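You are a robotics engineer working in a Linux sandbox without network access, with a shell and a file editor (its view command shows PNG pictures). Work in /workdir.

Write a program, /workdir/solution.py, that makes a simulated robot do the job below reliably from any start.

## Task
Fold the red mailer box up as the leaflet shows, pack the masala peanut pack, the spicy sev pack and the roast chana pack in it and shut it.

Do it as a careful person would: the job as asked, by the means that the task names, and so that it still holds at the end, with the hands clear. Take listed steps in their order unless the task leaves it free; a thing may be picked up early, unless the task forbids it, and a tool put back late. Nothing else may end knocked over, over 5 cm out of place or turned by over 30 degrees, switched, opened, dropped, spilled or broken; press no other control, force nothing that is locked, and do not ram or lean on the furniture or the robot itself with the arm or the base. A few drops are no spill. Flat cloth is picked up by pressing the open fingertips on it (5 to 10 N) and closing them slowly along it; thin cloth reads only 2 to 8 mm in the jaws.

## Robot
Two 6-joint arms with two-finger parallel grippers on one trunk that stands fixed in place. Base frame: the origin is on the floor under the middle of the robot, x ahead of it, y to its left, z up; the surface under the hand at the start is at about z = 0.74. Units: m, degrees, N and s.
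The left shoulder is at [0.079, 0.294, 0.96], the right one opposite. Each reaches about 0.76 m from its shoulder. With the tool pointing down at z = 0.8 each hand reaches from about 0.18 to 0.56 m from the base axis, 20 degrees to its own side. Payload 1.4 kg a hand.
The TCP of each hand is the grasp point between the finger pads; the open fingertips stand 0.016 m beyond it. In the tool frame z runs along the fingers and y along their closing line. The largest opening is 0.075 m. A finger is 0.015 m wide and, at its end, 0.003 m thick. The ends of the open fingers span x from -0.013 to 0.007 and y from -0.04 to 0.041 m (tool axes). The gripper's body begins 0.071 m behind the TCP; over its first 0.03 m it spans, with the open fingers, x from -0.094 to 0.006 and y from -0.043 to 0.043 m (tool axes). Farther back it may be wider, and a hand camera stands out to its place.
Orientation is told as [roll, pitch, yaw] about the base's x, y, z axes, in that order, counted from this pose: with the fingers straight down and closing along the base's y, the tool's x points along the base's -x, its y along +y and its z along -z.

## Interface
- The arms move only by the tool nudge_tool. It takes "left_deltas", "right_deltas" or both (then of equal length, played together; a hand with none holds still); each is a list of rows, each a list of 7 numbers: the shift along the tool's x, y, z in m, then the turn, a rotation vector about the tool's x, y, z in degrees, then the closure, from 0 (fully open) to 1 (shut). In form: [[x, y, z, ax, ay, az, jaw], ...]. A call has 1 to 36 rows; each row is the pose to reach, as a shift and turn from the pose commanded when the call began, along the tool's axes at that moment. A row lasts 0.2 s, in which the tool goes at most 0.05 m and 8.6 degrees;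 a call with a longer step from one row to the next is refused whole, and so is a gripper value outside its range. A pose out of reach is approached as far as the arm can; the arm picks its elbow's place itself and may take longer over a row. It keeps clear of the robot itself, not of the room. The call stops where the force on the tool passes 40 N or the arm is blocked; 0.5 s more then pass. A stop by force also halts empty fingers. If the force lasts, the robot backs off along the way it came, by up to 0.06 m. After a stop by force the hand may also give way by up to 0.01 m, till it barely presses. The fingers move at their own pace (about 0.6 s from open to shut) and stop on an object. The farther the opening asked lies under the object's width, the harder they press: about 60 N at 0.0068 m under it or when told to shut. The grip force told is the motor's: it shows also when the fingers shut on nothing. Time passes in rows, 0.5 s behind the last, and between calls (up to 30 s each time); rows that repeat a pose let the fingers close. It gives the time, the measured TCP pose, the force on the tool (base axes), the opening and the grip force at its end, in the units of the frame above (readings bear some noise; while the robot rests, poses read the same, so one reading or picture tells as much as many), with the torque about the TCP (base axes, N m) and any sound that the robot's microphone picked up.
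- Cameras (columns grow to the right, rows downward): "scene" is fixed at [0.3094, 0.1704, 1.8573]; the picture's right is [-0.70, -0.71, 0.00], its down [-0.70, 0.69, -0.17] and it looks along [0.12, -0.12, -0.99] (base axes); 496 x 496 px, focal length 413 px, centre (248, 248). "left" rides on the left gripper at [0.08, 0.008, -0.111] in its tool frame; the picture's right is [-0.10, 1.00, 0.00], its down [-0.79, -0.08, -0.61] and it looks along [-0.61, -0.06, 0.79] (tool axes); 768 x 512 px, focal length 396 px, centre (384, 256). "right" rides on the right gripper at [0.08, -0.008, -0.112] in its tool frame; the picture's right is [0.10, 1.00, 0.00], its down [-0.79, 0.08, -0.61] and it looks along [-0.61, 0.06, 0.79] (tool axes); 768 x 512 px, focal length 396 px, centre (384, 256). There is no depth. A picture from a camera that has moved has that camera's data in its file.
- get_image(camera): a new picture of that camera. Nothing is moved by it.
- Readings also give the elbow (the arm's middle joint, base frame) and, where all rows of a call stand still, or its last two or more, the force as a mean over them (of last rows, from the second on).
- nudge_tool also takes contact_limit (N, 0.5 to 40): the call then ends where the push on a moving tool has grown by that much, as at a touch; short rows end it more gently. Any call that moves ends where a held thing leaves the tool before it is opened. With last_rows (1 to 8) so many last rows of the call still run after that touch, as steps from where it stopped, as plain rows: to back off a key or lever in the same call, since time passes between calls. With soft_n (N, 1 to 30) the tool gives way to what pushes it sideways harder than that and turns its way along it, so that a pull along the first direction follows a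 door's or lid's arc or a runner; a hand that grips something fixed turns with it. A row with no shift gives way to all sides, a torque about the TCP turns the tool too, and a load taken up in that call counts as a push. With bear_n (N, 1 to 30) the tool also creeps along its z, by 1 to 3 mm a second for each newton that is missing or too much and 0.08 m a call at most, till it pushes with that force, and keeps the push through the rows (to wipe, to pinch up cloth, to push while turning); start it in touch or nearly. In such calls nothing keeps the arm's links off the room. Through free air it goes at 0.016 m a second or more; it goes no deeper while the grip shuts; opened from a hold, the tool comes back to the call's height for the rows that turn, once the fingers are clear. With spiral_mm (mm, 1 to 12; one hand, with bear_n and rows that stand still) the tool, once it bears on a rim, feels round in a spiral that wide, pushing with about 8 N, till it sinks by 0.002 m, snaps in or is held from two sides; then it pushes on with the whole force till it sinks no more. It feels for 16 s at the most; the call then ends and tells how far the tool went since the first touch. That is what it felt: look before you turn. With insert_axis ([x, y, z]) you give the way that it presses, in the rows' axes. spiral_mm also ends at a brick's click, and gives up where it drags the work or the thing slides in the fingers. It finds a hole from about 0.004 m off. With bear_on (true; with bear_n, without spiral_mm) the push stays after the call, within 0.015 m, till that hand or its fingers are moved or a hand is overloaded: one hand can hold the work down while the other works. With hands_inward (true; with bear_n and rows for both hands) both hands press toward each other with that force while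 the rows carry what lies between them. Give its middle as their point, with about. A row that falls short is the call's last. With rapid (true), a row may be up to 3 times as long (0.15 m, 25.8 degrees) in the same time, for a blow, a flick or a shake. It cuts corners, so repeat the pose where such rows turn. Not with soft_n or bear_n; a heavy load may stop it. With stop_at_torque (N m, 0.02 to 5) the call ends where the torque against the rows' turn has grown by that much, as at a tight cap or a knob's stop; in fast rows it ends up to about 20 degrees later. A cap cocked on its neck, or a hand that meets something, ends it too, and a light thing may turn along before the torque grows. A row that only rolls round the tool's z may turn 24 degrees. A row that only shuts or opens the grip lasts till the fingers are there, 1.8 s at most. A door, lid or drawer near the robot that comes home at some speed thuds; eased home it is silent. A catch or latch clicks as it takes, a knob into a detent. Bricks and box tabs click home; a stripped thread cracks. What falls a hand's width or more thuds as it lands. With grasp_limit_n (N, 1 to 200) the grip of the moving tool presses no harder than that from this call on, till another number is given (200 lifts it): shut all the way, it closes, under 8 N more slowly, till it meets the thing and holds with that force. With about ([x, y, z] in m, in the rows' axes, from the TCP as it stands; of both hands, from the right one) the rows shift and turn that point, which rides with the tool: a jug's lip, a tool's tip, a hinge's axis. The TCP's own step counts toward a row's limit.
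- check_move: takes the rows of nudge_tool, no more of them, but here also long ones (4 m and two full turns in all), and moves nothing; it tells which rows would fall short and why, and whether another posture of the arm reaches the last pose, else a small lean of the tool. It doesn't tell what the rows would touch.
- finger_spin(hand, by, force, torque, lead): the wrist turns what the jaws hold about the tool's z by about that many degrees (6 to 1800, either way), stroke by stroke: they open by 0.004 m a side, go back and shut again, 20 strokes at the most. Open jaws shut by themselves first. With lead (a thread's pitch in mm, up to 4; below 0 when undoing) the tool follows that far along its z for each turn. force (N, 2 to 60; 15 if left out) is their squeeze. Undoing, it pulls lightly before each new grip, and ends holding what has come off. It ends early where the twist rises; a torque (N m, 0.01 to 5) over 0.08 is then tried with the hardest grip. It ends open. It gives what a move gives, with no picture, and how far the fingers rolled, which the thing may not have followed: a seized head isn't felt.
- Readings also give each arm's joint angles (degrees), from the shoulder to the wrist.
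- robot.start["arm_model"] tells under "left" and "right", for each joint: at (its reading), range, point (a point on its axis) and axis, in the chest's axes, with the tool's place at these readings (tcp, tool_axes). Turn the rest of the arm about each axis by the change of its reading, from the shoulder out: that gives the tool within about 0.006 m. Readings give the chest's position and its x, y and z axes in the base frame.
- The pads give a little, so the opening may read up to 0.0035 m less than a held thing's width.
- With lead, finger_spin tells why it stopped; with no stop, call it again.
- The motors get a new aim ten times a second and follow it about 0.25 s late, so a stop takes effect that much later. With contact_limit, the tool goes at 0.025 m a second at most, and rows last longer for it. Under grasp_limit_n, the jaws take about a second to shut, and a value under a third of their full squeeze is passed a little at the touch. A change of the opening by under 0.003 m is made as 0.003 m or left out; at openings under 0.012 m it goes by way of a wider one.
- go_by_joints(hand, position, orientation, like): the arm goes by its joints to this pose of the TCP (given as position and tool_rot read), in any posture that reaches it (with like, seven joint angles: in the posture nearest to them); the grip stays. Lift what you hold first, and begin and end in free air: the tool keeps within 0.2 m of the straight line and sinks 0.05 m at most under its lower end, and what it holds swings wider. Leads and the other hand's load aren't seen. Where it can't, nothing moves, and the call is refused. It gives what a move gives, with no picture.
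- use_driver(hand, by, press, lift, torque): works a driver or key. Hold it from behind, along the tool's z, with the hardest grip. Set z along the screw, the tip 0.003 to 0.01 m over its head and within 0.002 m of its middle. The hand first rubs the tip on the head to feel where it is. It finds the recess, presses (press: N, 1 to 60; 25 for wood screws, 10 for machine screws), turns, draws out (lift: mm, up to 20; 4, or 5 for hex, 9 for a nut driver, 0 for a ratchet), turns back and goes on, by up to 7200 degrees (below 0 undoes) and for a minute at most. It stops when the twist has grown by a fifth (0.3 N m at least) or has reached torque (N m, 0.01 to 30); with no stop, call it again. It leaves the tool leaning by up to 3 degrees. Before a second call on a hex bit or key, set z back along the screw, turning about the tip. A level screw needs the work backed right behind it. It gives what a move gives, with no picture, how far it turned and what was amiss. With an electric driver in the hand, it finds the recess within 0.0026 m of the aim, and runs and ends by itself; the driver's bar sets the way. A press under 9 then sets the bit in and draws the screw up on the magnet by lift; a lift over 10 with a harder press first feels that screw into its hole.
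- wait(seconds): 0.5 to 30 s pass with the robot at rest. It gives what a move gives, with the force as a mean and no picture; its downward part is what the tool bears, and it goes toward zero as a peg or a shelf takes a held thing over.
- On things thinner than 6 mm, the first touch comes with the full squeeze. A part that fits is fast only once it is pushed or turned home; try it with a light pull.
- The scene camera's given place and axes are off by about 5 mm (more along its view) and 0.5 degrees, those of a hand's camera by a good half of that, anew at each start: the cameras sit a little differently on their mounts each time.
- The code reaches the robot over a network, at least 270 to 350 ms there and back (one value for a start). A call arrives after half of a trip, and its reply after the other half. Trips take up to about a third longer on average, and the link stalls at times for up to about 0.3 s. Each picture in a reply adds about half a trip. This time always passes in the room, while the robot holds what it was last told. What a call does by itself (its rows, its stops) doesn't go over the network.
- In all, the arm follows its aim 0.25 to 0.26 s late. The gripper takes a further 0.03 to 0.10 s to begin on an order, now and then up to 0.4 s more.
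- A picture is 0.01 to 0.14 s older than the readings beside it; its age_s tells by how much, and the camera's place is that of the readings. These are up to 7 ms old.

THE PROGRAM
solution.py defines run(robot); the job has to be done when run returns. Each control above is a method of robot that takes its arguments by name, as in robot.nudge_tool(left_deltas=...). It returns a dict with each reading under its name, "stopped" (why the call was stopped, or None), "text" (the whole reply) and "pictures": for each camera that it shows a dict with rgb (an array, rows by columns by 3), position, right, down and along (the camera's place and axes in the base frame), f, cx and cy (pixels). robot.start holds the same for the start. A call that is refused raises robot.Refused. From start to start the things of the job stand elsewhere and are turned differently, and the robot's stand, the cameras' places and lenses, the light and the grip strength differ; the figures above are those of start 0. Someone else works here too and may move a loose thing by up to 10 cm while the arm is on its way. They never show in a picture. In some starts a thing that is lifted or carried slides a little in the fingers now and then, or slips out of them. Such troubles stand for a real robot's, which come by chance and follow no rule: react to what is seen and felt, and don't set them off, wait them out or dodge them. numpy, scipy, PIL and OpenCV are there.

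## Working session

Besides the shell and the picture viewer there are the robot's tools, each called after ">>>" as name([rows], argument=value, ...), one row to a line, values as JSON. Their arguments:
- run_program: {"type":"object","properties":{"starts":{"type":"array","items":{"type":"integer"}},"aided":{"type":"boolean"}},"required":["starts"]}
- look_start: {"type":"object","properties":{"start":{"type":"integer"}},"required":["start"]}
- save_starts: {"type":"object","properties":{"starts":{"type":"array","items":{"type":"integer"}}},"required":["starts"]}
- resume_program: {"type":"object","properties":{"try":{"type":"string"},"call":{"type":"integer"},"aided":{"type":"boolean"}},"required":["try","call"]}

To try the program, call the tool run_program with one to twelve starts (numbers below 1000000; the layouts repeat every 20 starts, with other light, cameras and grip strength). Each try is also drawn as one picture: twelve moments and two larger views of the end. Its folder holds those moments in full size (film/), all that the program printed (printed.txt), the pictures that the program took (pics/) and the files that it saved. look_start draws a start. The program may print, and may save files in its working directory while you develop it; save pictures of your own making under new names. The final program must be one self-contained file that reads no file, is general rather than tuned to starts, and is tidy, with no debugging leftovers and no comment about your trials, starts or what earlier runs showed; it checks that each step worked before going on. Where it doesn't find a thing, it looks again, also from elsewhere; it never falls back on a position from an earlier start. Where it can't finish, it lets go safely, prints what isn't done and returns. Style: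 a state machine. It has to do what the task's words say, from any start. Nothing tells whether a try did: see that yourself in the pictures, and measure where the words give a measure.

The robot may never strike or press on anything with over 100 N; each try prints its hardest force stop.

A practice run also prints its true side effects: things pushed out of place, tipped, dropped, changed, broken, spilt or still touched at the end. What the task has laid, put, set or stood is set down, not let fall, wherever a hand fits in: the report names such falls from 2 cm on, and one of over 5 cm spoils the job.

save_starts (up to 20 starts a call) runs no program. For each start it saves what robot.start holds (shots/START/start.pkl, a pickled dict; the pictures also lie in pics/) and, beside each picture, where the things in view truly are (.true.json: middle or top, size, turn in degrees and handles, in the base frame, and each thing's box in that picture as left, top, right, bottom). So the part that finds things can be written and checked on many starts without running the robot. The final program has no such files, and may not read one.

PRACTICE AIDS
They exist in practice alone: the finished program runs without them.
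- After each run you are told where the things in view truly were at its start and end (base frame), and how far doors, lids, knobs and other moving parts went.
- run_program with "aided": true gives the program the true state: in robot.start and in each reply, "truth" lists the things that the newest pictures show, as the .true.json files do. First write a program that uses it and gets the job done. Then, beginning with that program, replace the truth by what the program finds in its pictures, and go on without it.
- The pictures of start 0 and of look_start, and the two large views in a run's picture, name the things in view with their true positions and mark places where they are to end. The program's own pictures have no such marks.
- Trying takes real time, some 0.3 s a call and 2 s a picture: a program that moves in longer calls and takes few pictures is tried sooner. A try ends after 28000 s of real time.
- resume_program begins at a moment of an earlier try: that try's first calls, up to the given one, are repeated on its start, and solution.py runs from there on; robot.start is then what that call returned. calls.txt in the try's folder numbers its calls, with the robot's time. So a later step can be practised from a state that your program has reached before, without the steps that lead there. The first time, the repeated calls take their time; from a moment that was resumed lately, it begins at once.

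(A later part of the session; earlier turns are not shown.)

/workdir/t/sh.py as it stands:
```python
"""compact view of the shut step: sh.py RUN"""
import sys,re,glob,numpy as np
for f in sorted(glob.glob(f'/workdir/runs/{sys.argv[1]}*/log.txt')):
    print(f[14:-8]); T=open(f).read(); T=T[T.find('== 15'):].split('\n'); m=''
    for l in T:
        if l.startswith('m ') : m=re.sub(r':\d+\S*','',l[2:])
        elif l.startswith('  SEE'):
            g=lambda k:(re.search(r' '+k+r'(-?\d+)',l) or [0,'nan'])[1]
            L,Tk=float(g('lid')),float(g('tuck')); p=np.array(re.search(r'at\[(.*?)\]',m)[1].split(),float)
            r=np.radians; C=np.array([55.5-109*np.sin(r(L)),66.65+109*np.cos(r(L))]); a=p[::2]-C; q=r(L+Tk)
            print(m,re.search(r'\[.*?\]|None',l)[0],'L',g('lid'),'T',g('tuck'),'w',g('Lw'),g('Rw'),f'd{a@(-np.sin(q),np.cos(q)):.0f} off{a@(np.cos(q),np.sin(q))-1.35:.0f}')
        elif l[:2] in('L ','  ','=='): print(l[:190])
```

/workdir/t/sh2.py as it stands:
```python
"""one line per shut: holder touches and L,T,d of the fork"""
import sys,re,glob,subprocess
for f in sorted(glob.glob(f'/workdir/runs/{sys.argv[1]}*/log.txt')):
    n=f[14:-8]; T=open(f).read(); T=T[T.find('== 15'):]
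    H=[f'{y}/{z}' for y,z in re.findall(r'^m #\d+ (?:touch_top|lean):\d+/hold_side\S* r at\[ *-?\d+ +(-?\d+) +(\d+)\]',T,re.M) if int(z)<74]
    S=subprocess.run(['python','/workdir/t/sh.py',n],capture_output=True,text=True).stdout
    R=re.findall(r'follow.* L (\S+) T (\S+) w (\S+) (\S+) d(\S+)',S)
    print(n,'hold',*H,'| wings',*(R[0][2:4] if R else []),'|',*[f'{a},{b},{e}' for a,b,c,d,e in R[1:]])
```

>>> run_program(starts=[21,24,25,26,39,27,28,29], aided=true)

```text
start 21: the program ran to its end; ended at 568 s after 288 calls; force stops 0; side effects: none; picture: runs/104_start21/film.png
truly, at the start (base frame, m): red mailer box middle [0.403, 0.151, 0.741], turned -103.0 degrees; masala peanut pack middle [0.361, -0.157, 0.757], turned -99.0 degrees; red mailer box inside top [0.407, 0.151, 0.743], turned -103.0 degrees; spicy sev pack middle [0.436, -0.165, 0.757], turned -96.0 degrees; roast chana pack middle [0.512, -0.173, 0.757], turned -93.0 degrees; red mailer box front wall middle [0.317, 0.171, 0.741], turned to 0.0 degrees (shut 90.0, open 0.0); red mailer box right front ear middle [0.292, 0.059, 0.741], turned to -0.0 degrees (shut 90.0, open 0.0); red mailer box right outer wall middle [0.375, 0.029, 0.741], turned to -0.0 degrees (shut 90.0, open 0.0); red mailer box left front ear middle [0.343, 0.283, 0.741], turned to -0.0 degrees (shut 90.0, open 0.0); red mailer box right wall top middle [0.367, -0.006, 0.741], turned to 0.0 degrees (shut 90.0, open 0.0); red mailer box right inner wall middle [0.36, -0.041, 0.741], turned to 0.0 degrees (shut 90.0, open 0.0); red mailer box left outer wall middle [0.431, 0.274, 0.741], turned to -0.0 degrees (shut 90.0, open 0.0); red mailer box back wall middle [0.49, 0.132, 0.741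], turned to -0.0 degrees (shut 90.0, open 0.0); red mailer box right back ear middle [0.463, 0.02, 0.741], turned to 0.0 degrees (shut 90.0, open 0.0); red mailer box left wall top middle [0.439, 0.309, 0.741], turned to 0.0 degrees (shut 90.0, open 0.0); red mailer box left back ear middle [0.514, 0.244, 0.741], turned to 0.0 degrees (shut 90.0, open 0.0)
truly, at the end (base frame, m): red mailer box middle [0.308, 0.229, 0.795], turned -90.0 degrees; masala peanut pack middle [0.361, -0.157, 0.757], turned -99.0 degrees; spicy sev pack middle [0.436, -0.165, 0.757], turned -96.0 degrees; roast chana pack middle [0.512, -0.173, 0.757], turned -93.0 degrees; red mailer box left wall top middle [0.353, 0.365, 0.815], turned to 41.6 degrees (shut 90.0, open 0.0); red mailer box left inner wall middle [0.364, 0.335, 0.825], turned to 68.0 degrees (shut 90.0, open 0.0); red mailer box left front ear middle [0.316, 0.324, 0.836], turned to 86.5 degrees (shut 90.0, open 0.0); red mailer box left outer wall middle [0.329, 0.344, 0.8], turned to 51.1 degrees (shut 90.0, open 0.0); red mailer box left back ear middle [0.359, 0.322, 0.776], turned to 79.6 degrees (shut 90.0, open 0.0); pack tray middle [0.436, -0.165, 0.747], turned -96.0 degrees; red mailer box front wall middle [0.299, 0.235, 0.862], turned to 82.4 degrees (shut 90.0, open 0.0); red mailer box left lid wing middle [0.454, 0.332, 0.757], turned to -0.4 degrees (shut 90.0, open 0.0); red mailer box right inner wall middle [0.309, 0.033, 0.812], turned to 1.2 degrees (shut 90.0, open 0.0); red mailer box back wall middle [0.37, 0.226, 0.762], turned to 79.2 degrees (shut 90.0, open 0.0); red mailer box lid middle [0.454, 0.226, 0.765], turned to -33.8 degrees (shut 90.0, open 0.0); red mailer box right wall top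 middle [0.308, 0.068, 0.808], turned to 1.1 degrees (shut 90.0, open 0.0)
truly, parts that move: red mailer box front wall turns from 90 (shut) to 0 (open) degrees: 0 at the start, -0.2 to 152.3 on the way, 82.4 at the end; red mailer box right front ear turns from 90 (shut) to 0 (open) degrees: -0 at the start, -45.8 to 0.1 on the way, -19.8 at the end; red mailer box right outer wall turns from 90 (shut) to 0 (open) degrees: -0 at the start, -0 to 7.6 on the way, 0.6 at the end; red mailer box left front ear turns from 90 (shut) to 0 (open) degrees: -0 at the start, -45.8 to 168.7 on the way, 86.5 at the end; red mailer box right wall top turns from 90 (shut) to 0 (open) degrees: 0 at the start, 0 to 2 on the way, 1.1 at the end; red mailer box right inner wall turns from 90 (shut) to 0 (open) degrees: 0 at the start, 0 to 1.4 on the way, 1.2 at the end; red mailer box left outer wall turns from 90 (shut) to 0 (open) degrees: -0 at the start, -0 to 90.4 on the way, 51.1 at the end; red mailer box back wall turns from 90 (shut) to 0 (open) degrees: -0 at the start, -0 to 160 on the way, 79.2 at the end
Trouble while trying to lock the left side: the box is not to be made out
Trouble while trying to back off: the box is not to be made out
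Trouble while trying to back off: the box is not to be made out
Trouble while trying to back off: the box is not to be made out
Trouble while trying to back off: the box is not to be made out
Not done: lock the left side, close the right side, lock the right side, fold the right wing, fold the left wing, fold the tuck flap, crease the tuck flap, pack the masala peanut pack, pack the spicy sev pack, pack the roast chana pack, shut the lid

start 24: the program ran to its end; ended at 1127 s after 638 calls; force stops 0; side effects: none; picture: runs/104_start24/film.png
truly, at the start (base frame, m): red mailer box middle [0.435, 0.221, 0.741], turned -56.0 degrees; masala peanut pack middle [0.404, -0.216, 0.757], turned -70.0 degrees; red mailer box inside top [0.438, 0.223, 0.743], turned -56.0 degrees; spicy sev pack middle [0.474, -0.187, 0.757], turned -67.0 degrees; roast chana pack middle [0.544, -0.157, 0.757], turned -64.0 degrees; red mailer box front wall middle [0.361, 0.171, 0.741], turned to 0.0 degrees (shut 90.0, open 0.0); red mailer box left front ear middle [0.298, 0.267, 0.741], turned to -0.0 degrees (shut 90.0, open 0.0); red mailer box right front ear middle [0.426, 0.077, 0.741], turned to -0.0 degrees (shut 90.0, open 0.0); red mailer box left outer wall middle [0.364, 0.326, 0.741], turned to -0.0 degrees (shut 90.0, open 0.0); red mailer box right outer wall middle [0.505, 0.117, 0.741], turned to -0.0 degrees (shut 90.0, open 0.0); red mailer box left wall top middle [0.344, 0.355, 0.741], turned to 0.0 degrees (shut 90.0, open 0.0); red mailer box right wall top middle [0.525, 0.087, 0.741], turned to 0.0 degrees (shut 90.0, open 0.0); red mailer box back wall middle [0.508, 0.271, 0.741], turned to -0.0 degrees (shut 90.0, open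 0.0); red mailer box left inner wall middle [0.324, 0.385, 0.741], turned to 0.0 degrees (shut 90.0, open 0.0); red mailer box right inner wall middle [0.545, 0.058, 0.741], turned to 0.0 degrees (shut 90.0, open 0.0); red mailer box left back ear middle [0.443, 0.365, 0.741], turned to 0.0 degrees (shut 90.0, open 0.0)
truly, at the end (base frame, m): red mailer box middle [0.518, 0.114, 0.741], turned -87.0 degrees; masala peanut pack middle [0.52, 0.17, 0.752], turned 180.0 degrees; red mailer box inside top [0.522, 0.114, 0.743], turned -87.0 degrees; spicy sev pack middle [0.526, 0.06, 0.752], turned -171.0 degrees; roast chana pack middle [0.521, 0.113, 0.752], turned -176.0 degrees; pack tray middle [0.474, -0.187, 0.747], turned -67.0 degrees; red mailer box left lid wing middle [0.512, 0.196, 0.823], turned to 89.8 degrees (shut 90.0, open 0.0); red mailer box left wall top middle [0.512, 0.204, 0.807], turned to 83.0 degrees (shut 90.0, open 0.0); red mailer box left outer wall middle [0.512, 0.207, 0.774], turned to 89.6 degrees (shut 90.0, open 0.0); red mailer box left inner wall middle [0.513, 0.2, 0.775], turned to 96.3 degrees (shut 90.0, open 0.0); red mailer box right lid wing middle [0.521, 0.032, 0.823], turned to 91.3 degrees (shut 90.0, open 0.0); red mailer box right wall top middle [0.523, 0.024, 0.807], turned to 80.9 degrees (shut 90.0, open 0.0); red mailer box right outer wall middle [0.523, 0.02, 0.774], turned to 89.6 degrees (shut 90.0, open 0.0); red mailer box right inner wall middle [0.523, 0.028, 0.776], turned to 98.4 degrees (shut 90.0, open 0.0); red mailer box tuck flap middle [0.463, 0.111, 0.866], turned to 60.9 degrees (shut 90.0, open 0.0); red mailer box lid middle [0.532, 0.115, 0.842], turned to 50.0 degrees (shut 90.0, open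 0.0)
truly, parts that move: red mailer box front wall turns from 90 (shut) to 0 (open) degrees: 0 at the start, 0 to 149 on the way, 90.6 at the end; red mailer box left front ear turns from 90 (shut) to 0 (open) degrees: -0 at the start, -34.3 to 164.4 on the way, 89.5 at the end; red mailer box right front ear turns from 90 (shut) to 0 (open) degrees: -0 at the start, -34.3 to 160.1 on the way, 89.5 at the end; red mailer box left outer wall turns from 90 (shut) to 0 (open) degrees: -0 at the start, -0 to 90.4 on the way, 89.6 at the end; red mailer box right outer wall turns from 90 (shut) to 0 (open) degrees: -0 at the start, -0 to 90.4 on the way, 89.6 at the end; red mailer box left wall top turns from 90 (shut) to 0 (open) degrees: 0 at the start, 0 to 93.7 on the way, 83 at the end; red mailer box right wall top turns from 90 (shut) to 0 (open) degrees: 0 at the start, 0 to 98.8 on the way, 80.9 at the end; red mailer box back wall turns from 90 (shut) to 0 (open) degrees: -0 at the start, -0 to 159.3 on the way, 90.2 at the end
Trouble while trying to pack the roast chana pack: the roast chana pack is not between the fingers
Trouble while trying to shut the lid: right hand out of reach, approached as far as the arm can: row 4 (row 4: the arm can't take that pose from this posture; short by 0.003 m and 1.0 degrees)
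Trouble while trying to shut the lid: the finger has slid off the right side
Not done: shut the lid

start 25: the program ran to its end; ended at 936 s after 505 calls; force stops 0; side effects: none; picture: runs/104_start25/film.png
truly, at the start (base frame, m): red mailer box middle [0.392, 0.181, 0.741], turned -56.0 degrees; masala peanut pack middle [0.332, -0.187, 0.757], turned -105.0 degrees; red mailer box inside top [0.396, 0.183, 0.743], turned -56.0 degrees; spicy sev pack middle [0.407, -0.203, 0.757], turned -102.0 degrees; roast chana pack middle [0.481, -0.218, 0.757], turned -99.0 degrees; red mailer box front wall middle [0.319, 0.132, 0.741], turned to 0.0 degrees (shut 90.0, open 0.0); red mailer box right front ear middle [0.384, 0.037, 0.741], turned to -0.0 degrees (shut 90.0, open 0.0); red mailer box left front ear middle [0.256, 0.228, 0.741], turned to -0.0 degrees (shut 90.0, open 0.0); red mailer box right outer wall middle [0.463, 0.077, 0.741], turned to -0.0 degrees (shut 90.0, open 0.0); red mailer box left outer wall middle [0.322, 0.286, 0.741], turned to -0.0 degrees (shut 90.0, open 0.0); red mailer box right wall top middle [0.483, 0.047, 0.741], turned to 0.0 degrees (shut 90.0, open 0.0); red mailer box back wall middle [0.466, 0.231, 0.741], turned to -0.0 degrees (shut 90.0, open 0.0); red mailer box left wall top middle [0.302, 0.315, 0.741], turned to 0.0 degrees (shut 90.0, open 0.0); red mailer box right inner wall middle [0.502, 0.018, 0.741], turned to 0.0 degrees (shut 90.0, open 0.0); red mailer box right back ear middle [0.529, 0.135, 0.741], turned to 0.0 degrees (shut 90.0, open 0.0); red mailer box left back ear middle [0.401, 0.325, 0.741], turned to 0.0 degrees (shut 90.0, open 0.0)
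truly, at the end (base frame, m): red mailer box middle [0.409, 0.064, 0.741], turned -65.0 degrees; pack tray middle [0.407, -0.203, 0.747], turned -102.0 degrees; red mailer box right wall top middle [0.447, -0.018, 0.806], turned to 92.9 degrees (shut 90.0, open 0.0); red mailer box right outer wall middle [0.448, -0.021, 0.774], turned to 89.6 degrees (shut 90.0, open 0.0); red mailer box right lid wing middle [0.443, -0.008, 0.78], turned to 95.5 degrees (shut 90.0, open 0.0); red mailer box right inner wall middle [0.445, -0.014, 0.774], turned to 86.5 degrees (shut 90.0, open 0.0); red mailer box front wall middle [0.357, 0.04, 0.774], turned to 89.2 degrees (shut 90.0, open 0.0); red mailer box tuck flap middle [0.36, 0.041, 0.773], turned to 88.4 degrees (shut 90.0, open 0.0); red mailer box left wall top middle [0.37, 0.146, 0.807], turned to 84.1 degrees (shut 90.0, open 0.0); red mailer box lid middle [0.409, 0.064, 0.804], turned to 91.2 degrees (shut 90.0, open 0.0); red mailer box left outer wall middle [0.369, 0.149, 0.774], turned to 89.6 degrees (shut 90.0, open 0.0); red mailer box left inner wall middle [0.372, 0.142, 0.775], turned to 95.2 degrees (shut 90.0, open 0.0); red mailer box back wall middle [0.459, 0.088, 0.774], turned to 91.1 degrees (shut 90.0, open 0.0)
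truly, parts that move: red mailer box front wall turns from 90 (shut) to 0 (open) degrees: 0 at the start, 0 to 154.9 on the way, 89.2 at the end; red mailer box right front ear turns from 90 (shut) to 0 (open) degrees: -0 at the start, -55.2 to 164.3 on the way, 89.5 at the end; red mailer box left front ear turns from 90 (shut) to 0 (open) degrees: -0 at the start, -55.2 to 162.1 on the way, 89.5 at the end; red mailer box right outer wall turns from 90 (shut) to 0 (open) degrees: -0 at the start, -0 to 90.4 on the way, 89.6 at the end; red mailer box left outer wall turns from 90 (shut) to 0 (open) degrees: -0 at the start, -0 to 90.3 on the way, 89.6 at the end; red mailer box right wall top turns from 90 (shut) to 0 (open) degrees: 0 at the start, 0 to 98.5 on the way, 92.9 at the end; red mailer box back wall turns from 90 (shut) to 0 (open) degrees: -0 at the start, -0 to 159.5 on the way, 91.1 at the end; red mailer box left wall top turns from 90 (shut) to 0 (open) degrees: 0 at the start, -0.1 to 98.2 on the way, 84.1 at the end
The box is folded, packed and shut.

start 26: the program ran to its end; ended at 1066 s after 579 calls; force stops 0; side effects: none; picture: runs/104_start26/film.png
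truly, at the start (base frame, m): red mailer box middle [0.41, 0.152, 0.741], turned -103.0 degrees; masala peanut pack middle [0.377, -0.155, 0.757], turned -93.0 degrees; red mailer box inside top [0.414, 0.151, 0.743], turned -103.0 degrees; spicy sev pack middle [0.453, -0.156, 0.757], turned -90.0 degrees; roast chana pack middle [0.529, -0.157, 0.757], turned -87.0 degrees; red mailer box front wall middle [0.324, 0.172, 0.741], turned to 0.0 degrees (shut 90.0, open 0.0); red mailer box right front ear middle [0.299, 0.06, 0.741], turned to -0.0 degrees (shut 90.0, open 0.0); red mailer box right outer wall middle [0.382, 0.029, 0.741], turned to -0.0 degrees (shut 90.0, open 0.0); red mailer box right wall top middle [0.374, -0.005, 0.741], turned to 0.0 degrees (shut 90.0, open 0.0); red mailer box right inner wall middle [0.367, -0.04, 0.741], turned to 0.0 degrees (shut 90.0, open 0.0); red mailer box left front ear middle [0.35, 0.284, 0.741], turned to -0.0 degrees (shut 90.0, open 0.0); red mailer box right back ear middle [0.47, 0.021, 0.741], turned to 0.0 degrees (shut 90.0, open 0.0); red mailer box back wall middle [0.497, 0.133, 0.741], turned to -0.0 degrees (shut 90.0, open 0.0); red mailer box left outer wall middle [0.438, 0.275, 0.741], turned to -0.0 degrees (shut 90.0, open 0.0); red mailer box left wall top middle [0.446, 0.31, 0.741], turned to 0.0 degrees (shut 90.0, open 0.0); red mailer box left back ear middle [0.521, 0.245, 0.741], turned to 0.0 degrees (shut 90.0, open 0.0)
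truly, at the end (base frame, m): red mailer box middle [0.407, 0.075, 0.741], turned -65.0 degrees; pack tray middle [0.453, -0.156, 0.747], turned -90.0 degrees; red mailer box right wall top middle [0.445, -0.007, 0.806], turned to 92.2 degrees (shut 90.0, open 0.0); red mailer box right outer wall middle [0.446, -0.01, 0.774], turned to 89.6 degrees (shut 90.0, open 0.0); red mailer box right lid wing middle [0.442, 0.001, 0.78], turned to 90.7 degrees (shut 90.0, open 0.0); red mailer box right inner wall middle [0.443, -0.004, 0.774], turned to 87.2 degrees (shut 90.0, open 0.0); red mailer box front wall middle [0.355, 0.051, 0.774], turned to 89.4 degrees (shut 90.0, open 0.0); red mailer box left wall top middle [0.369, 0.156, 0.807], turned to 81.0 degrees (shut 90.0, open 0.0); red mailer box tuck flap middle [0.358, 0.052, 0.773], turned to 88.1 degrees (shut 90.0, open 0.0); red mailer box lid middle [0.407, 0.075, 0.804], turned to 91.5 degrees (shut 90.0, open 0.0); red mailer box left outer wall middle [0.368, 0.159, 0.774], turned to 89.6 degrees (shut 90.0, open 0.0); red mailer box left inner wall middle [0.371, 0.153, 0.776], turned to 98.3 degrees (shut 90.0, open 0.0); red mailer box back wall middle [0.458, 0.098, 0.774], turned to 90.9 degrees (shut 90.0, open 0.0)
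truly, parts that move: red mailer box front wall turns from 90 (shut) to 0 (open) degrees: 0 at the start, 0 to 152.6 on the way, 89.4 at the end; red mailer box right front ear turns from 90 (shut) to 0 (open) degrees: -0 at the start, -47.1 to 167.6 on the way, 89.5 at the end; red mailer box right outer wall turns from 90 (shut) to 0 (open) degrees: -0 at the start, -0 to 90.4 on the way, 89.6 at the end; red mailer box right wall top turns from 90 (shut) to 0 (open) degrees: 0 at the start, 0 to 98.6 on the way, 92.2 at the end; red mailer box right inner wall turns from 90 (shut) to 0 (open) degrees: 0 at the start, 0 to 106.9 on the way, 87.2 at the end; red mailer box left front ear turns from 90 (shut) to 0 (open) degrees: -0 at the start, -47.1 to 164.2 on the way, 89.5 at the end; red mailer box right back ear turns from 90 (shut) to 0 (open) degrees: 0 at the start, -73.4 to 170 on the way, 89.5 at the end; red mailer box back wall turns from 90 (shut) to 0 (open) degrees: -0 at the start, -0 to 159.9 on the way, 90.9 at the end
The box is folded, packed and shut.

start 39: the program ran to its end; ended at 973 s after 547 calls; force stops 0; side effects: none; picture: runs/104_start39/film.png
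truly, at the start (base frame, m): red mailer box middle [0.428, 0.128, 0.741], turned -90.0 degrees; masala peanut pack middle [0.35, -0.177, 0.757], turned -89.0 degrees; red mailer box inside top [0.432, 0.128, 0.743], turned -90.0 degrees; spicy sev pack middle [0.426, -0.171, 0.757], turned -86.0 degrees; roast chana pack middle [0.502, -0.166, 0.757], turned -83.0 degrees; red mailer box front wall middle [0.339, 0.128, 0.741], turned to 0.0 degrees (shut 90.0, open 0.0); pack tray middle [0.426, -0.172, 0.747], turned -86.0 degrees; red mailer box left front ear middle [0.341, 0.243, 0.741], turned to -0.0 degrees (shut 90.0, open 0.0); red mailer box left outer wall middle [0.429, 0.254, 0.741], turned to -0.0 degrees (shut 90.0, open 0.0); red mailer box right inner wall middle [0.427, -0.069, 0.741], turned to 0.0 degrees (shut 90.0, open 0.0); red mailer box left wall top middle [0.429, 0.29, 0.741], turned to 0.0 degrees (shut 90.0, open 0.0); red mailer box right front ear middle [0.34, 0.013, 0.741], turned to -0.0 degrees (shut 90.0, open 0.0); red mailer box right wall top middle [0.428, -0.034, 0.741], turned to 0.0 degrees (shut 90.0, open 0.0); red mailer box back wall middle [0.517, 0.127, 0.741], turned to -0.0 degrees (shut 90.0, open 0.0); red mailer box left back ear middle [0.516, 0.242, 0.741], turned to 0.0 degrees (shut 90.0, open 0.0); red mailer box left inner wall middle [0.429, 0.325, 0.741], turned to 0.0 degrees (shut 90.0, open 0.0)
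truly, at the end (base frame, m): red mailer box middle [0.415, 0.072, 0.741], turned -65.0 degrees; pack tray middle [0.426, -0.172, 0.747], turned -86.0 degrees; red mailer box right wall top middle [0.452, -0.01, 0.807], turned to 86.2 degrees (shut 90.0, open 0.0); red mailer box right outer wall middle [0.454, -0.013, 0.774], turned to 89.6 degrees (shut 90.0, open 0.0); red mailer box left wall top middle [0.377, 0.154, 0.807], turned to 89.9 degrees (shut 90.0, open 0.0); red mailer box right lid wing middle [0.45, -0.001, 0.78], turned to 90.4 degrees (shut 90.0, open 0.0); red mailer box right inner wall middle [0.451, -0.006, 0.775], turned to 93.2 degrees (shut 90.0, open 0.0); red mailer box left outer wall middle [0.376, 0.157, 0.774], turned to 89.6 degrees (shut 90.0, open 0.0); red mailer box left inner wall middle [0.379, 0.151, 0.775], turned to 89.4 degrees (shut 90.0, open 0.0); red mailer box front wall middle [0.363, 0.049, 0.774], turned to 89.3 degrees (shut 90.0, open 0.0); red mailer box tuck flap middle [0.366, 0.05, 0.773], turned to 88.2 degrees (shut 90.0, open 0.0); red mailer box lid middle [0.415, 0.073, 0.804], turned to 91.4 degrees (shut 90.0, open 0.0); red mailer box back wall middle [0.466, 0.096, 0.774], turned to 91.0 degrees (shut 90.0, open 0.0)
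truly, parts that move: red mailer box front wall turns from 90 (shut) to 0 (open) degrees: 0 at the start, 0 to 160.6 on the way, 89.3 at the end; red mailer box left front ear turns from 90 (shut) to 0 (open) degrees: -0 at the start, -75.6 to 162.1 on the way, 89.5 at the end; red mailer box left outer wall turns from 90 (shut) to 0 (open) degrees: -0 at the start, -0 to 90.4 on the way, 89.6 at the end; red mailer box right inner wall turns from 90 (shut) to 0 (open) degrees: 0 at the start, 0 to 108.2 on the way, 93.2 at the end; red mailer box left wall top turns from 90 (shut) to 0 (open) degrees: 0 at the start, 0 to 94.4 on the way, 89.9 at the end; red mailer box right front ear turns from 90 (shut) to 0 (open) degrees: -0 at the start, -75.6 to 166.6 on the way, 89.5 at the end; red mailer box right wall top turns from 90 (shut) to 0 (open) degrees: 0 at the start, 0 to 98.5 on the way, 86.2 at the end; red mailer box back wall turns from 90 (shut) to 0 (open) degrees: -0 at the start, -0 to 158.8 on the way, 91 at the end
The box is folded, packed and shut.

start 27: the program ran to its end; ended at 959 s after 520 calls; force stops 1, the hardest at 40 N; side effects: none; picture: runs/104_start27/film.png
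truly, at the start (base frame, m): red mailer box middle [0.391, 0.178, 0.741], turned -72.0 degrees; masala peanut pack middle [0.331, -0.153, 0.757], turned -117.0 degrees; red mailer box inside top [0.395, 0.18, 0.743], turned -72.0 degrees; spicy sev pack middle [0.401, -0.184, 0.757], turned -114.0 degrees; roast chana pack middle [0.47, -0.215, 0.757], turned -111.0 degrees; red mailer box front wall middle [0.306, 0.151, 0.741], turned to 0.0 degrees (shut 90.0, open 0.0); pack tray middle [0.401, -0.184, 0.747], turned -114.0 degrees; red mailer box right front ear middle [0.343, 0.042, 0.741], turned to -0.0 degrees (shut 90.0, open 0.0); red mailer box right outer wall middle [0.43, 0.059, 0.741], turned to -0.0 degrees (shut 90.0, open 0.0); red mailer box left front ear middle [0.272, 0.261, 0.741], turned to -0.0 degrees (shut 90.0, open 0.0); red mailer box right wall top middle [0.441, 0.024, 0.741], turned to 0.0 degrees (shut 90.0, open 0.0); red mailer box left outer wall middle [0.352, 0.298, 0.741], turned to -0.0 degrees (shut 90.0, open 0.0); red mailer box back wall middle [0.476, 0.206, 0.741], turned to -0.0 degrees (shut 90.0, open 0.0); red mailer box right inner wall middle [0.451, -0.009, 0.741], turned to 0.0 degrees (shut 90.0, open 0.0); red mailer box right back ear middle [0.51, 0.096, 0.741], turned to 0.0 degrees (shut 90.0, open 0.0); red mailer box left wall top middle [0.341, 0.333, 0.741], turned to 0.0 degrees (shut 90.0, open 0.0)
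truly, at the end (base frame, m): red mailer box middle [0.409, 0.061, 0.741], turned -65.0 degrees; pack tray middle [0.401, -0.184, 0.747], turned -114.0 degrees; red mailer box right wall top middle [0.446, -0.021, 0.807], turned to 86.4 degrees (shut 90.0, open 0.0); red mailer box right outer wall middle [0.448, -0.024, 0.774], turned to 89.6 degrees (shut 90.0, open 0.0); red mailer box right inner wall middle [0.445, -0.017, 0.775], turned to 93.0 degrees (shut 90.0, open 0.0); red mailer box right lid wing middle [0.443, -0.011, 0.78], turned to 93.6 degrees (shut 90.0, open 0.0); red mailer box front wall middle [0.357, 0.038, 0.774], turned to 89.2 degrees (shut 90.0, open 0.0); red mailer box tuck flap middle [0.36, 0.039, 0.773], turned to 88.4 degrees (shut 90.0, open 0.0); red mailer box left wall top middle [0.371, 0.143, 0.807], turned to 88.1 degrees (shut 90.0, open 0.0); red mailer box lid middle [0.409, 0.061, 0.804], turned to 91.2 degrees (shut 90.0, open 0.0); red mailer box left outer wall middle [0.37, 0.146, 0.774], turned to 89.6 degrees (shut 90.0, open 0.0); red mailer box left lid wing middle [0.376, 0.137, 0.78], turned to 89.1 degrees (shut 90.0, open 0.0); red mailer box left inner wall middle [0.373, 0.14, 0.775], turned to 91.3 degrees (shut 90.0, open 0.0); red mailer box back wall middle [0.46, 0.085, 0.774], turned to 91.1 degrees (shut 90.0, open 0.0)
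truly, parts that move: red mailer box front wall turns from 90 (shut) to 0 (open) degrees: 0 at the start, -0.1 to 161 on the way, 89.2 at the end; red mailer box right front ear turns from 90 (shut) to 0 (open) degrees: -0 at the start, -76.9 to 163.3 on the way, 89.5 at the end; red mailer box right outer wall turns from 90 (shut) to 0 (open) degrees: -0 at the start, -0 to 90.4 on the way, 89.6 at the end; red mailer box left front ear turns from 90 (shut) to 0 (open) degrees: -0 at the start, -76.9 to 164.3 on the way, 89.5 at the end; red mailer box right wall top turns from 90 (shut) to 0 (open) degrees: 0 at the start, 0 to 98.8 on the way, 86.4 at the end; red mailer box left outer wall turns from 90 (shut) to 0 (open) degrees: -0 at the start, -0 to 90.4 on the way, 89.6 at the end; red mailer box back wall turns from 90 (shut) to 0 (open) degrees: -0 at the start, -0 to 160.1 on the way, 91.1 at the end; red mailer box right inner wall turns from 90 (shut) to 0 (open) degrees: 0 at the start, 0 to 111.4 on the way, 93 at the end
Trouble while trying to prop the lid up: stopped in row 4 (right hand): the force on the tool passed its limit at 40 N (the readings are from after the stop); the commanded pose is now the measured one
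The box is folded, packed and shut.

start 28: the program ran to its end; ended at 885 s after 499 calls; force stops 0; side effects: none; picture: runs/104_start28/film.png
truly, at the start (base frame, m): red mailer box middle [0.362, 0.205, 0.741], turned -72.0 degrees; masala peanut pack middle [0.357, -0.185, 0.757], turned -97.0 degrees; red mailer box inside top [0.366, 0.207, 0.743], turned -72.0 degrees; spicy sev pack middle [0.433, -0.19, 0.757], turned -94.0 degrees; roast chana pack middle [0.509, -0.195, 0.757], turned -91.0 degrees; red mailer box front wall middle [0.277, 0.178, 0.741], turned to 0.0 degrees (shut 90.0, open 0.0); red mailer box right front ear middle [0.314, 0.069, 0.741], turned to -0.0 degrees (shut 90.0, open 0.0); pack tray middle [0.433, -0.19, 0.747], turned -94.0 degrees; red mailer box right outer wall middle [0.401, 0.086, 0.741], turned to -0.0 degrees (shut 90.0, open 0.0); red mailer box left front ear middle [0.243, 0.287, 0.741], turned to -0.0 degrees (shut 90.0, open 0.0); red mailer box right wall top middle [0.412, 0.052, 0.741], turned to 0.0 degrees (shut 90.0, open 0.0); red mailer box back wall middle [0.446, 0.233, 0.741], turned to -0.0 degrees (shut 90.0, open 0.0); red mailer box left outer wall middle [0.322, 0.325, 0.741], turned to -0.0 degrees (shut 90.0, open 0.0); red mailer box right inner wall middle [0.423, 0.018, 0.741], turned to 0.0 degrees (shut 90.0, open 0.0); red mailer box right back ear middle [0.481, 0.124, 0.741], turned to 0.0 degrees (shut 90.0, open 0.0); red mailer box left wall top middle [0.311, 0.359, 0.741], turned to 0.0 degrees (shut 90.0, open 0.0)
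truly, at the end (base frame, m): red mailer box middle [0.423, 0.074, 0.741], turned -64.0 degrees; pack tray middle [0.433, -0.19, 0.747], turned -94.0 degrees; red mailer box right wall top middle [0.462, -0.007, 0.806], turned to 93.6 degrees (shut 90.0, open 0.0); red mailer box right outer wall middle [0.464, -0.01, 0.774], turned to 89.6 degrees (shut 90.0, open 0.0); red mailer box right lid wing middle [0.459, 0.002, 0.78], turned to 92.5 degrees (shut 90.0, open 0.0); red mailer box right inner wall middle [0.461, -0.004, 0.774], turned to 85.7 degrees (shut 90.0, open 0.0); red mailer box front wall middle [0.372, 0.049, 0.774], turned to 89.2 degrees (shut 90.0, open 0.0); red mailer box tuck flap middle [0.375, 0.051, 0.773], turned to 88.4 degrees (shut 90.0, open 0.0); red mailer box left wall top middle [0.385, 0.155, 0.807], turned to 80.7 degrees (shut 90.0, open 0.0); red mailer box lid middle [0.424, 0.074, 0.804], turned to 91.2 degrees (shut 90.0, open 0.0); red mailer box left outer wall middle [0.383, 0.158, 0.774], turned to 89.6 degrees (shut 90.0, open 0.0); red mailer box left inner wall middle [0.386, 0.152, 0.776], turned to 98.6 degrees (shut 90.0, open 0.0); red mailer box left lid wing middle [0.39, 0.148, 0.78], turned to 92.4 degrees (shut 90.0, open 0.0); red mailer box back wall middle [0.474, 0.098, 0.774], turned to 91.1 degrees (shut 90.0, open 0.0)
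truly, parts that move: red mailer box front wall turns from 90 (shut) to 0 (open) degrees: 0 at the start, -0.1 to 151.3 on the way, 89.2 at the end; red mailer box right front ear turns from 90 (shut) to 0 (open) degrees: -0 at the start, -42.1 to 162.4 on the way, 89.5 at the end; red mailer box right outer wall turns from 90 (shut) to 0 (open) degrees: -0 at the start, -0 to 90.4 on the way, 89.6 at the end; red mailer box left front ear turns from 90 (shut) to 0 (open) degrees: -0 at the start, -42.1 to 164.5 on the way, 89.5 at the end; red mailer box right wall top turns from 90 (shut) to 0 (open) degrees: 0 at the start, 0 to 98.5 on the way, 93.6 at the end; red mailer box back wall turns from 90 (shut) to 0 (open) degrees: -0 at the start, -0 to 160.4 on the way, 91.1 at the end; red mailer box left outer wall turns from 90 (shut) to 0 (open) degrees: -0 at the start, -0 to 90.4 on the way, 89.6 at the end; red mailer box right inner wall turns from 90 (shut) to 0 (open) degrees: 0 at the start, 0 to 110.9 on the way, 85.7 at the end
The box is folded, packed and shut.

start 29: the program ran to its end; ended at 542 s after 279 calls; force stops 0; side effects: none; picture: runs/104_start29/film.png
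truly, at the start (base frame, m): red mailer box middle [0.394, 0.195, 0.741], turned -77.0 degrees; masala peanut pack middle [0.349, -0.173, 0.757], turned -79.0 degrees; red mailer box inside top [0.398, 0.196, 0.743], turned -77.0 degrees; spicy sev pack middle [0.422, -0.155, 0.757], turned -76.0 degrees; roast chana pack middle [0.496, -0.136, 0.757], turned -73.0 degrees; red mailer box front wall middle [0.307, 0.176, 0.741], turned to 0.0 degrees (shut 90.0, open 0.0); red mailer box right front ear middle [0.334, 0.064, 0.741], turned to -0.0 degrees (shut 90.0, open 0.0); red mailer box left front ear middle [0.283, 0.288, 0.741], turned to -0.0 degrees (shut 90.0, open 0.0); red mailer box right outer wall middle [0.422, 0.072, 0.741], turned to -0.0 degrees (shut 90.0, open 0.0); red mailer box left outer wall middle [0.366, 0.318, 0.741], turned to -0.0 degrees (shut 90.0, open 0.0); red mailer box right wall top middle [0.43, 0.037, 0.741], turned to 0.0 degrees (shut 90.0, open 0.0); red mailer box back wall middle [0.481, 0.215, 0.741], turned to -0.0 degrees (shut 90.0, open 0.0); red mailer box left wall top middle [0.358, 0.353, 0.741], turned to 0.0 degrees (shut 90.0, open 0.0); red mailer box right inner wall middle [0.437, 0.003, 0.741], turned to 0.0 degrees (shut 90.0, open 0.0); red mailer box right back ear middle [0.505, 0.102, 0.741], turned to 0.0 degrees (shut 90.0, open 0.0); red mailer box left back ear middle [0.454, 0.327, 0.741], turned to 0.0 degrees (shut 90.0, open 0.0)
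truly, at the end (base frame, m): red mailer box middle [0.32, 0.208, 0.796], turned -94.0 degrees; masala peanut pack middle [0.349, -0.173, 0.757], turned -79.0 degrees; red mailer box inside top [0.323, 0.207, 0.793], turned -94.0 degrees; spicy sev pack middle [0.422, -0.155, 0.757], turned -76.0 degrees; roast chana pack middle [0.496, -0.136, 0.757], turned -73.0 degrees; red mailer box left wall top middle [0.375, 0.339, 0.814], turned to 48.5 degrees (shut 90.0, open 0.0); red mailer box left inner wall middle [0.382, 0.307, 0.823], turned to 65.3 degrees (shut 90.0, open 0.0); red mailer box left front ear middle [0.336, 0.303, 0.836], turned to 84.5 degrees (shut 90.0, open 0.0); red mailer box left outer wall middle [0.35, 0.32, 0.8], turned to 51.7 degrees (shut 90.0, open 0.0); red mailer box left back ear middle [0.375, 0.295, 0.777], turned to 83.3 degrees (shut 90.0, open 0.0); pack tray middle [0.422, -0.155, 0.747], turned -76.0 degrees; red mailer box front wall middle [0.314, 0.214, 0.863], turned to 83.6 degrees (shut 90.0, open 0.0); red mailer box left lid wing middle [0.471, 0.299, 0.758], turned to 0.4 degrees (shut 90.0, open 0.0); red mailer box right inner wall middle [0.306, 0.012, 0.814], turned to 0.8 degrees (shut 90.0, open 0.0); red mailer box right wall top middle [0.308, 0.047, 0.81], turned to 0.6 degrees (shut 90.0, open 0.0); red mailer box back wall middle [0.38, 0.2, 0.763], turned to 82.4 degrees (shut 90.0, open 0.0)
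truly, parts that move: red mailer box front wall turns from 90 (shut) to 0 (open) degrees: 0 at the start, 0 to 151.4 on the way, 83.6 at the end; red mailer box right front ear turns from 90 (shut) to 0 (open) degrees: -0 at the start, -42.7 to 0.1 on the way, -21 at the end; red mailer box left front ear turns from 90 (shut) to 0 (open) degrees: -0 at the start, -42.7 to 164.3 on the way, 84.5 at the end; red mailer box right outer wall turns from 90 (shut) to 0 (open) degrees: -0 at the start, -0 to 8 on the way, 0.3 at the end; red mailer box left outer wall turns from 90 (shut) to 0 (open) degrees: -0 at the start, -0 to 90.4 on the way, 51.7 at the end; red mailer box right wall top turns from 90 (shut) to 0 (open) degrees: 0 at the start, 0 to 2.4 on the way, 0.6 at the end; red mailer box back wall turns from 90 (shut) to 0 (open) degrees: -0 at the start, -0 to 160.6 on the way, 82.4 at the end; red mailer box left wall top turns from 90 (shut) to 0 (open) degrees: 0 at the start, -0.1 to 93.3 on the way, 48.5 at the end
Trouble while trying to lock the left side: the box is not to be made out
Trouble while trying to back off: the box is not to be made out
Trouble while trying to back off: the box is not to be made out
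Trouble while trying to back off: the box is not to be made out
Trouble while trying to back off: the box is not to be made out
Not done: lock the left side, close the right side, lock the right side, fold the right wing, fold the left wing, fold the tuck flap, crease the tuck flap, pack the masala peanut pack, pack the spicy sev pack, pack the roast chana pack, shut the lid
```

```bash
cd /workdir; python t/sum.py 104; python t/sh2.py 104
```

```text
104_start21 FAIL 0 1 2 3 4 5 B B B B #248pose[26.  1.  0.] #248Lt86(66) #248Li94(114) 
   lock the left side: the box is not to be made out #258pose[93. 43. 14.] #258Lo90(51) 
   back off: the box is not to be made out #268pose[93. 43. 14.] 
   back off: the box is not to be made out #278pose[93. 43. 14.] 
   back off: the box is not to be made out #288pose[93. 43. 14.] 
   back off: the box is not to be made out 
   Not done: lock the left side, close the right side, lock the right side, fold the right wing, fold the left wing, fold t low #248:0.49 #258:0.4 #268:0.41 #278:0.39 #288:0.35
104_start24 FAIL 0 1 2 3 4 5 6 7 8 9 10 11 12 13 14 B 14 15 15 B 15 15 B 
   pack the roast chana pack: the roast chana pack is not between the fingers #425back_off:163e41 #488follow:797e33 #490follow:797e34 #492follow:797e34 #494follow:797e38 #496follow:797e38 #498follow:797e39 #531leave_side:775e89 #533shut:849e123 #536pose[ 2. 14.  1.] #537park:111e27 #541hover:123e114 #544touch_top:546e112 #545hold_side:767e106 #546touch_top:546e112 #547lean:142e55 #548lean:142e40 
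   shut the lid: right hand out of reach, approached as far as the arm can: row 4 (row 4: the arm cant take that pose from  #608shut:846e54 
   shut the lid: the finger has slid off the right side 
   Not done: shut the lid low #536:0.62
104_start25 OK plain
104_start26 OK 0 1 2 3 4 5 6 7 8 8 9 10 11 12 13 14 15 15
104_start27 OK 0 1 B 1 2 3 4 5 6 7 8 9 10 11 12 13 14 15 #71flick:336e69 
   prop the lid up: stopped in row 4 (right hand): the force on the tool passed its limit at 40 N (the readings are from af #476follow:797e33
104_start28 OK plain
104_start29 FAIL 0 1 2 3 4 5 B B B B #239pose[26.  4.  0.] 
   lock the left side: the box is not to be made out #249pose[87. 23. 17.] #249Lo90(52) #249Lt86(48) #249Li94(65) 
   back off: the box is not to be made out #259pose[87. 23. 17.] 
   back off: the box is not to be made out #269pose[87. 23. 17.] 
   back off: the box is not to be made out #279pose[87. 23. 17.] 
   back off: the box is not to be made out 
   Not done: lock the left side, close the right side, lock the right side, fold the right wing, fold the left wing, fold t low #239:0.44 #249:0.28 #259:0.37 #269:0.37 #279:0.29
104_start39 OK plain #73Li37(0) #123Lw-9(0) #490follow:797e34 #492follow:797e34 #494follow:797e40 #496follow:797e39 #498follow:797e39 #538leave_side:775e95 #540shut:849e136 #544park:111e28
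104_start21 hold | wings |
104_start24 hold -95/66 -92/66 -94/63 -95/58 -96/65 -93/66 -96/62 -96/55 -96/63 -93/64 -95/60 -96/53 | wings 90 91 | -35,63,43 -21,64,49 -10,64,64 -10,64,61 -10,64,59 -2,57,61 4,50,60 4,50,60 18,52,55 18,53,52 15,57,51 45,78,2 44,77,9 35,77,23 41,80,19 42,81,19 48,84,17 50,87,17 52,87,20 58,85,21 62,85,22 67,82,23 68,80,22 53,63,58 53,63,55 53,63,49 53,63,47 52,63,-31 52,63,-26 52,63,-15 52,63,-12 52,63,-6 54,63,-5 54,63,-3 57,63,1 59,63,8 62,64,10 66,65,13 66,65,16
104_start25 hold -95/67 -94/66 -96/64 -99/62 | wings 92 96 | -38,67,50 -37,69,39 -36,68,41 -22,69,53 -10,69,63 -8,72,54 7,73,47 19,83,43 19,80,41 26,93,42 32,104,37 37,115,38 44,116,38 51,117,40 56,121,39 61,121,39 62,120,40 63,120,40
104_start26 hold -96/66 -92/66 -95/64 -98/61 -95/67 -93/67 -95/64 -98/61 | wings 93 95 | -37,64,42 -21,64,50 -10,65,64 -9,71,58 -9,72,56 4,73,50 17,84,45 26,93,41 32,105,39 39,113,39 44,116,39 50,119,40 57,120,38 62,122,38 63,121,38 63,121,39
104_start27 hold -96/66 -94/66 -97/64 -98/61 | wings 87 94 | -40,64,45 -24,64,52 -13,66,68 -12,66,64 -12,65,63 -2,58,63 2,54,62 8,64,53 25,89,41 19,82,43 19,79,41 30,87,34 36,102,33 43,110,32 49,116,30 51,119,39 54,125,41 54,124,41 54,124,42 60,123,41 61,122,41
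104_start28 hold -96/65 -93/65 -95/63 -98/58 | wings 92 92 | -36,63,42 -21,63,50 -11,66,65 -9,70,56 7,70,46 7,69,47 7,65,47 17,79,44 26,91,38 32,105,40 39,114,38 45,116,37 50,123,38 48,124,41 49,124,41 54,124,42 59,123,42 61,122,41
104_start29 hold | wings |
104_start39 hold -97/65 -93/66 -95/64 -96/61 | wings 89 90 | -38,64,41 -38,64,42 -38,64,46 -25,64,59 -25,66,58 -15,67,71 -13,66,66 -14,66,67 -6,62,68 1,54,66 2,52,67 12,59,64 12,59,62 12,60,61 27,107,47 26,106,48 26,105,48 35,112,43 32,110,45 30,108,46 36,116,42 40,120,44 41,121,44 42,120,44 48,120,43 49,119,42 54,120,42 61,121,38 62,120,38
```

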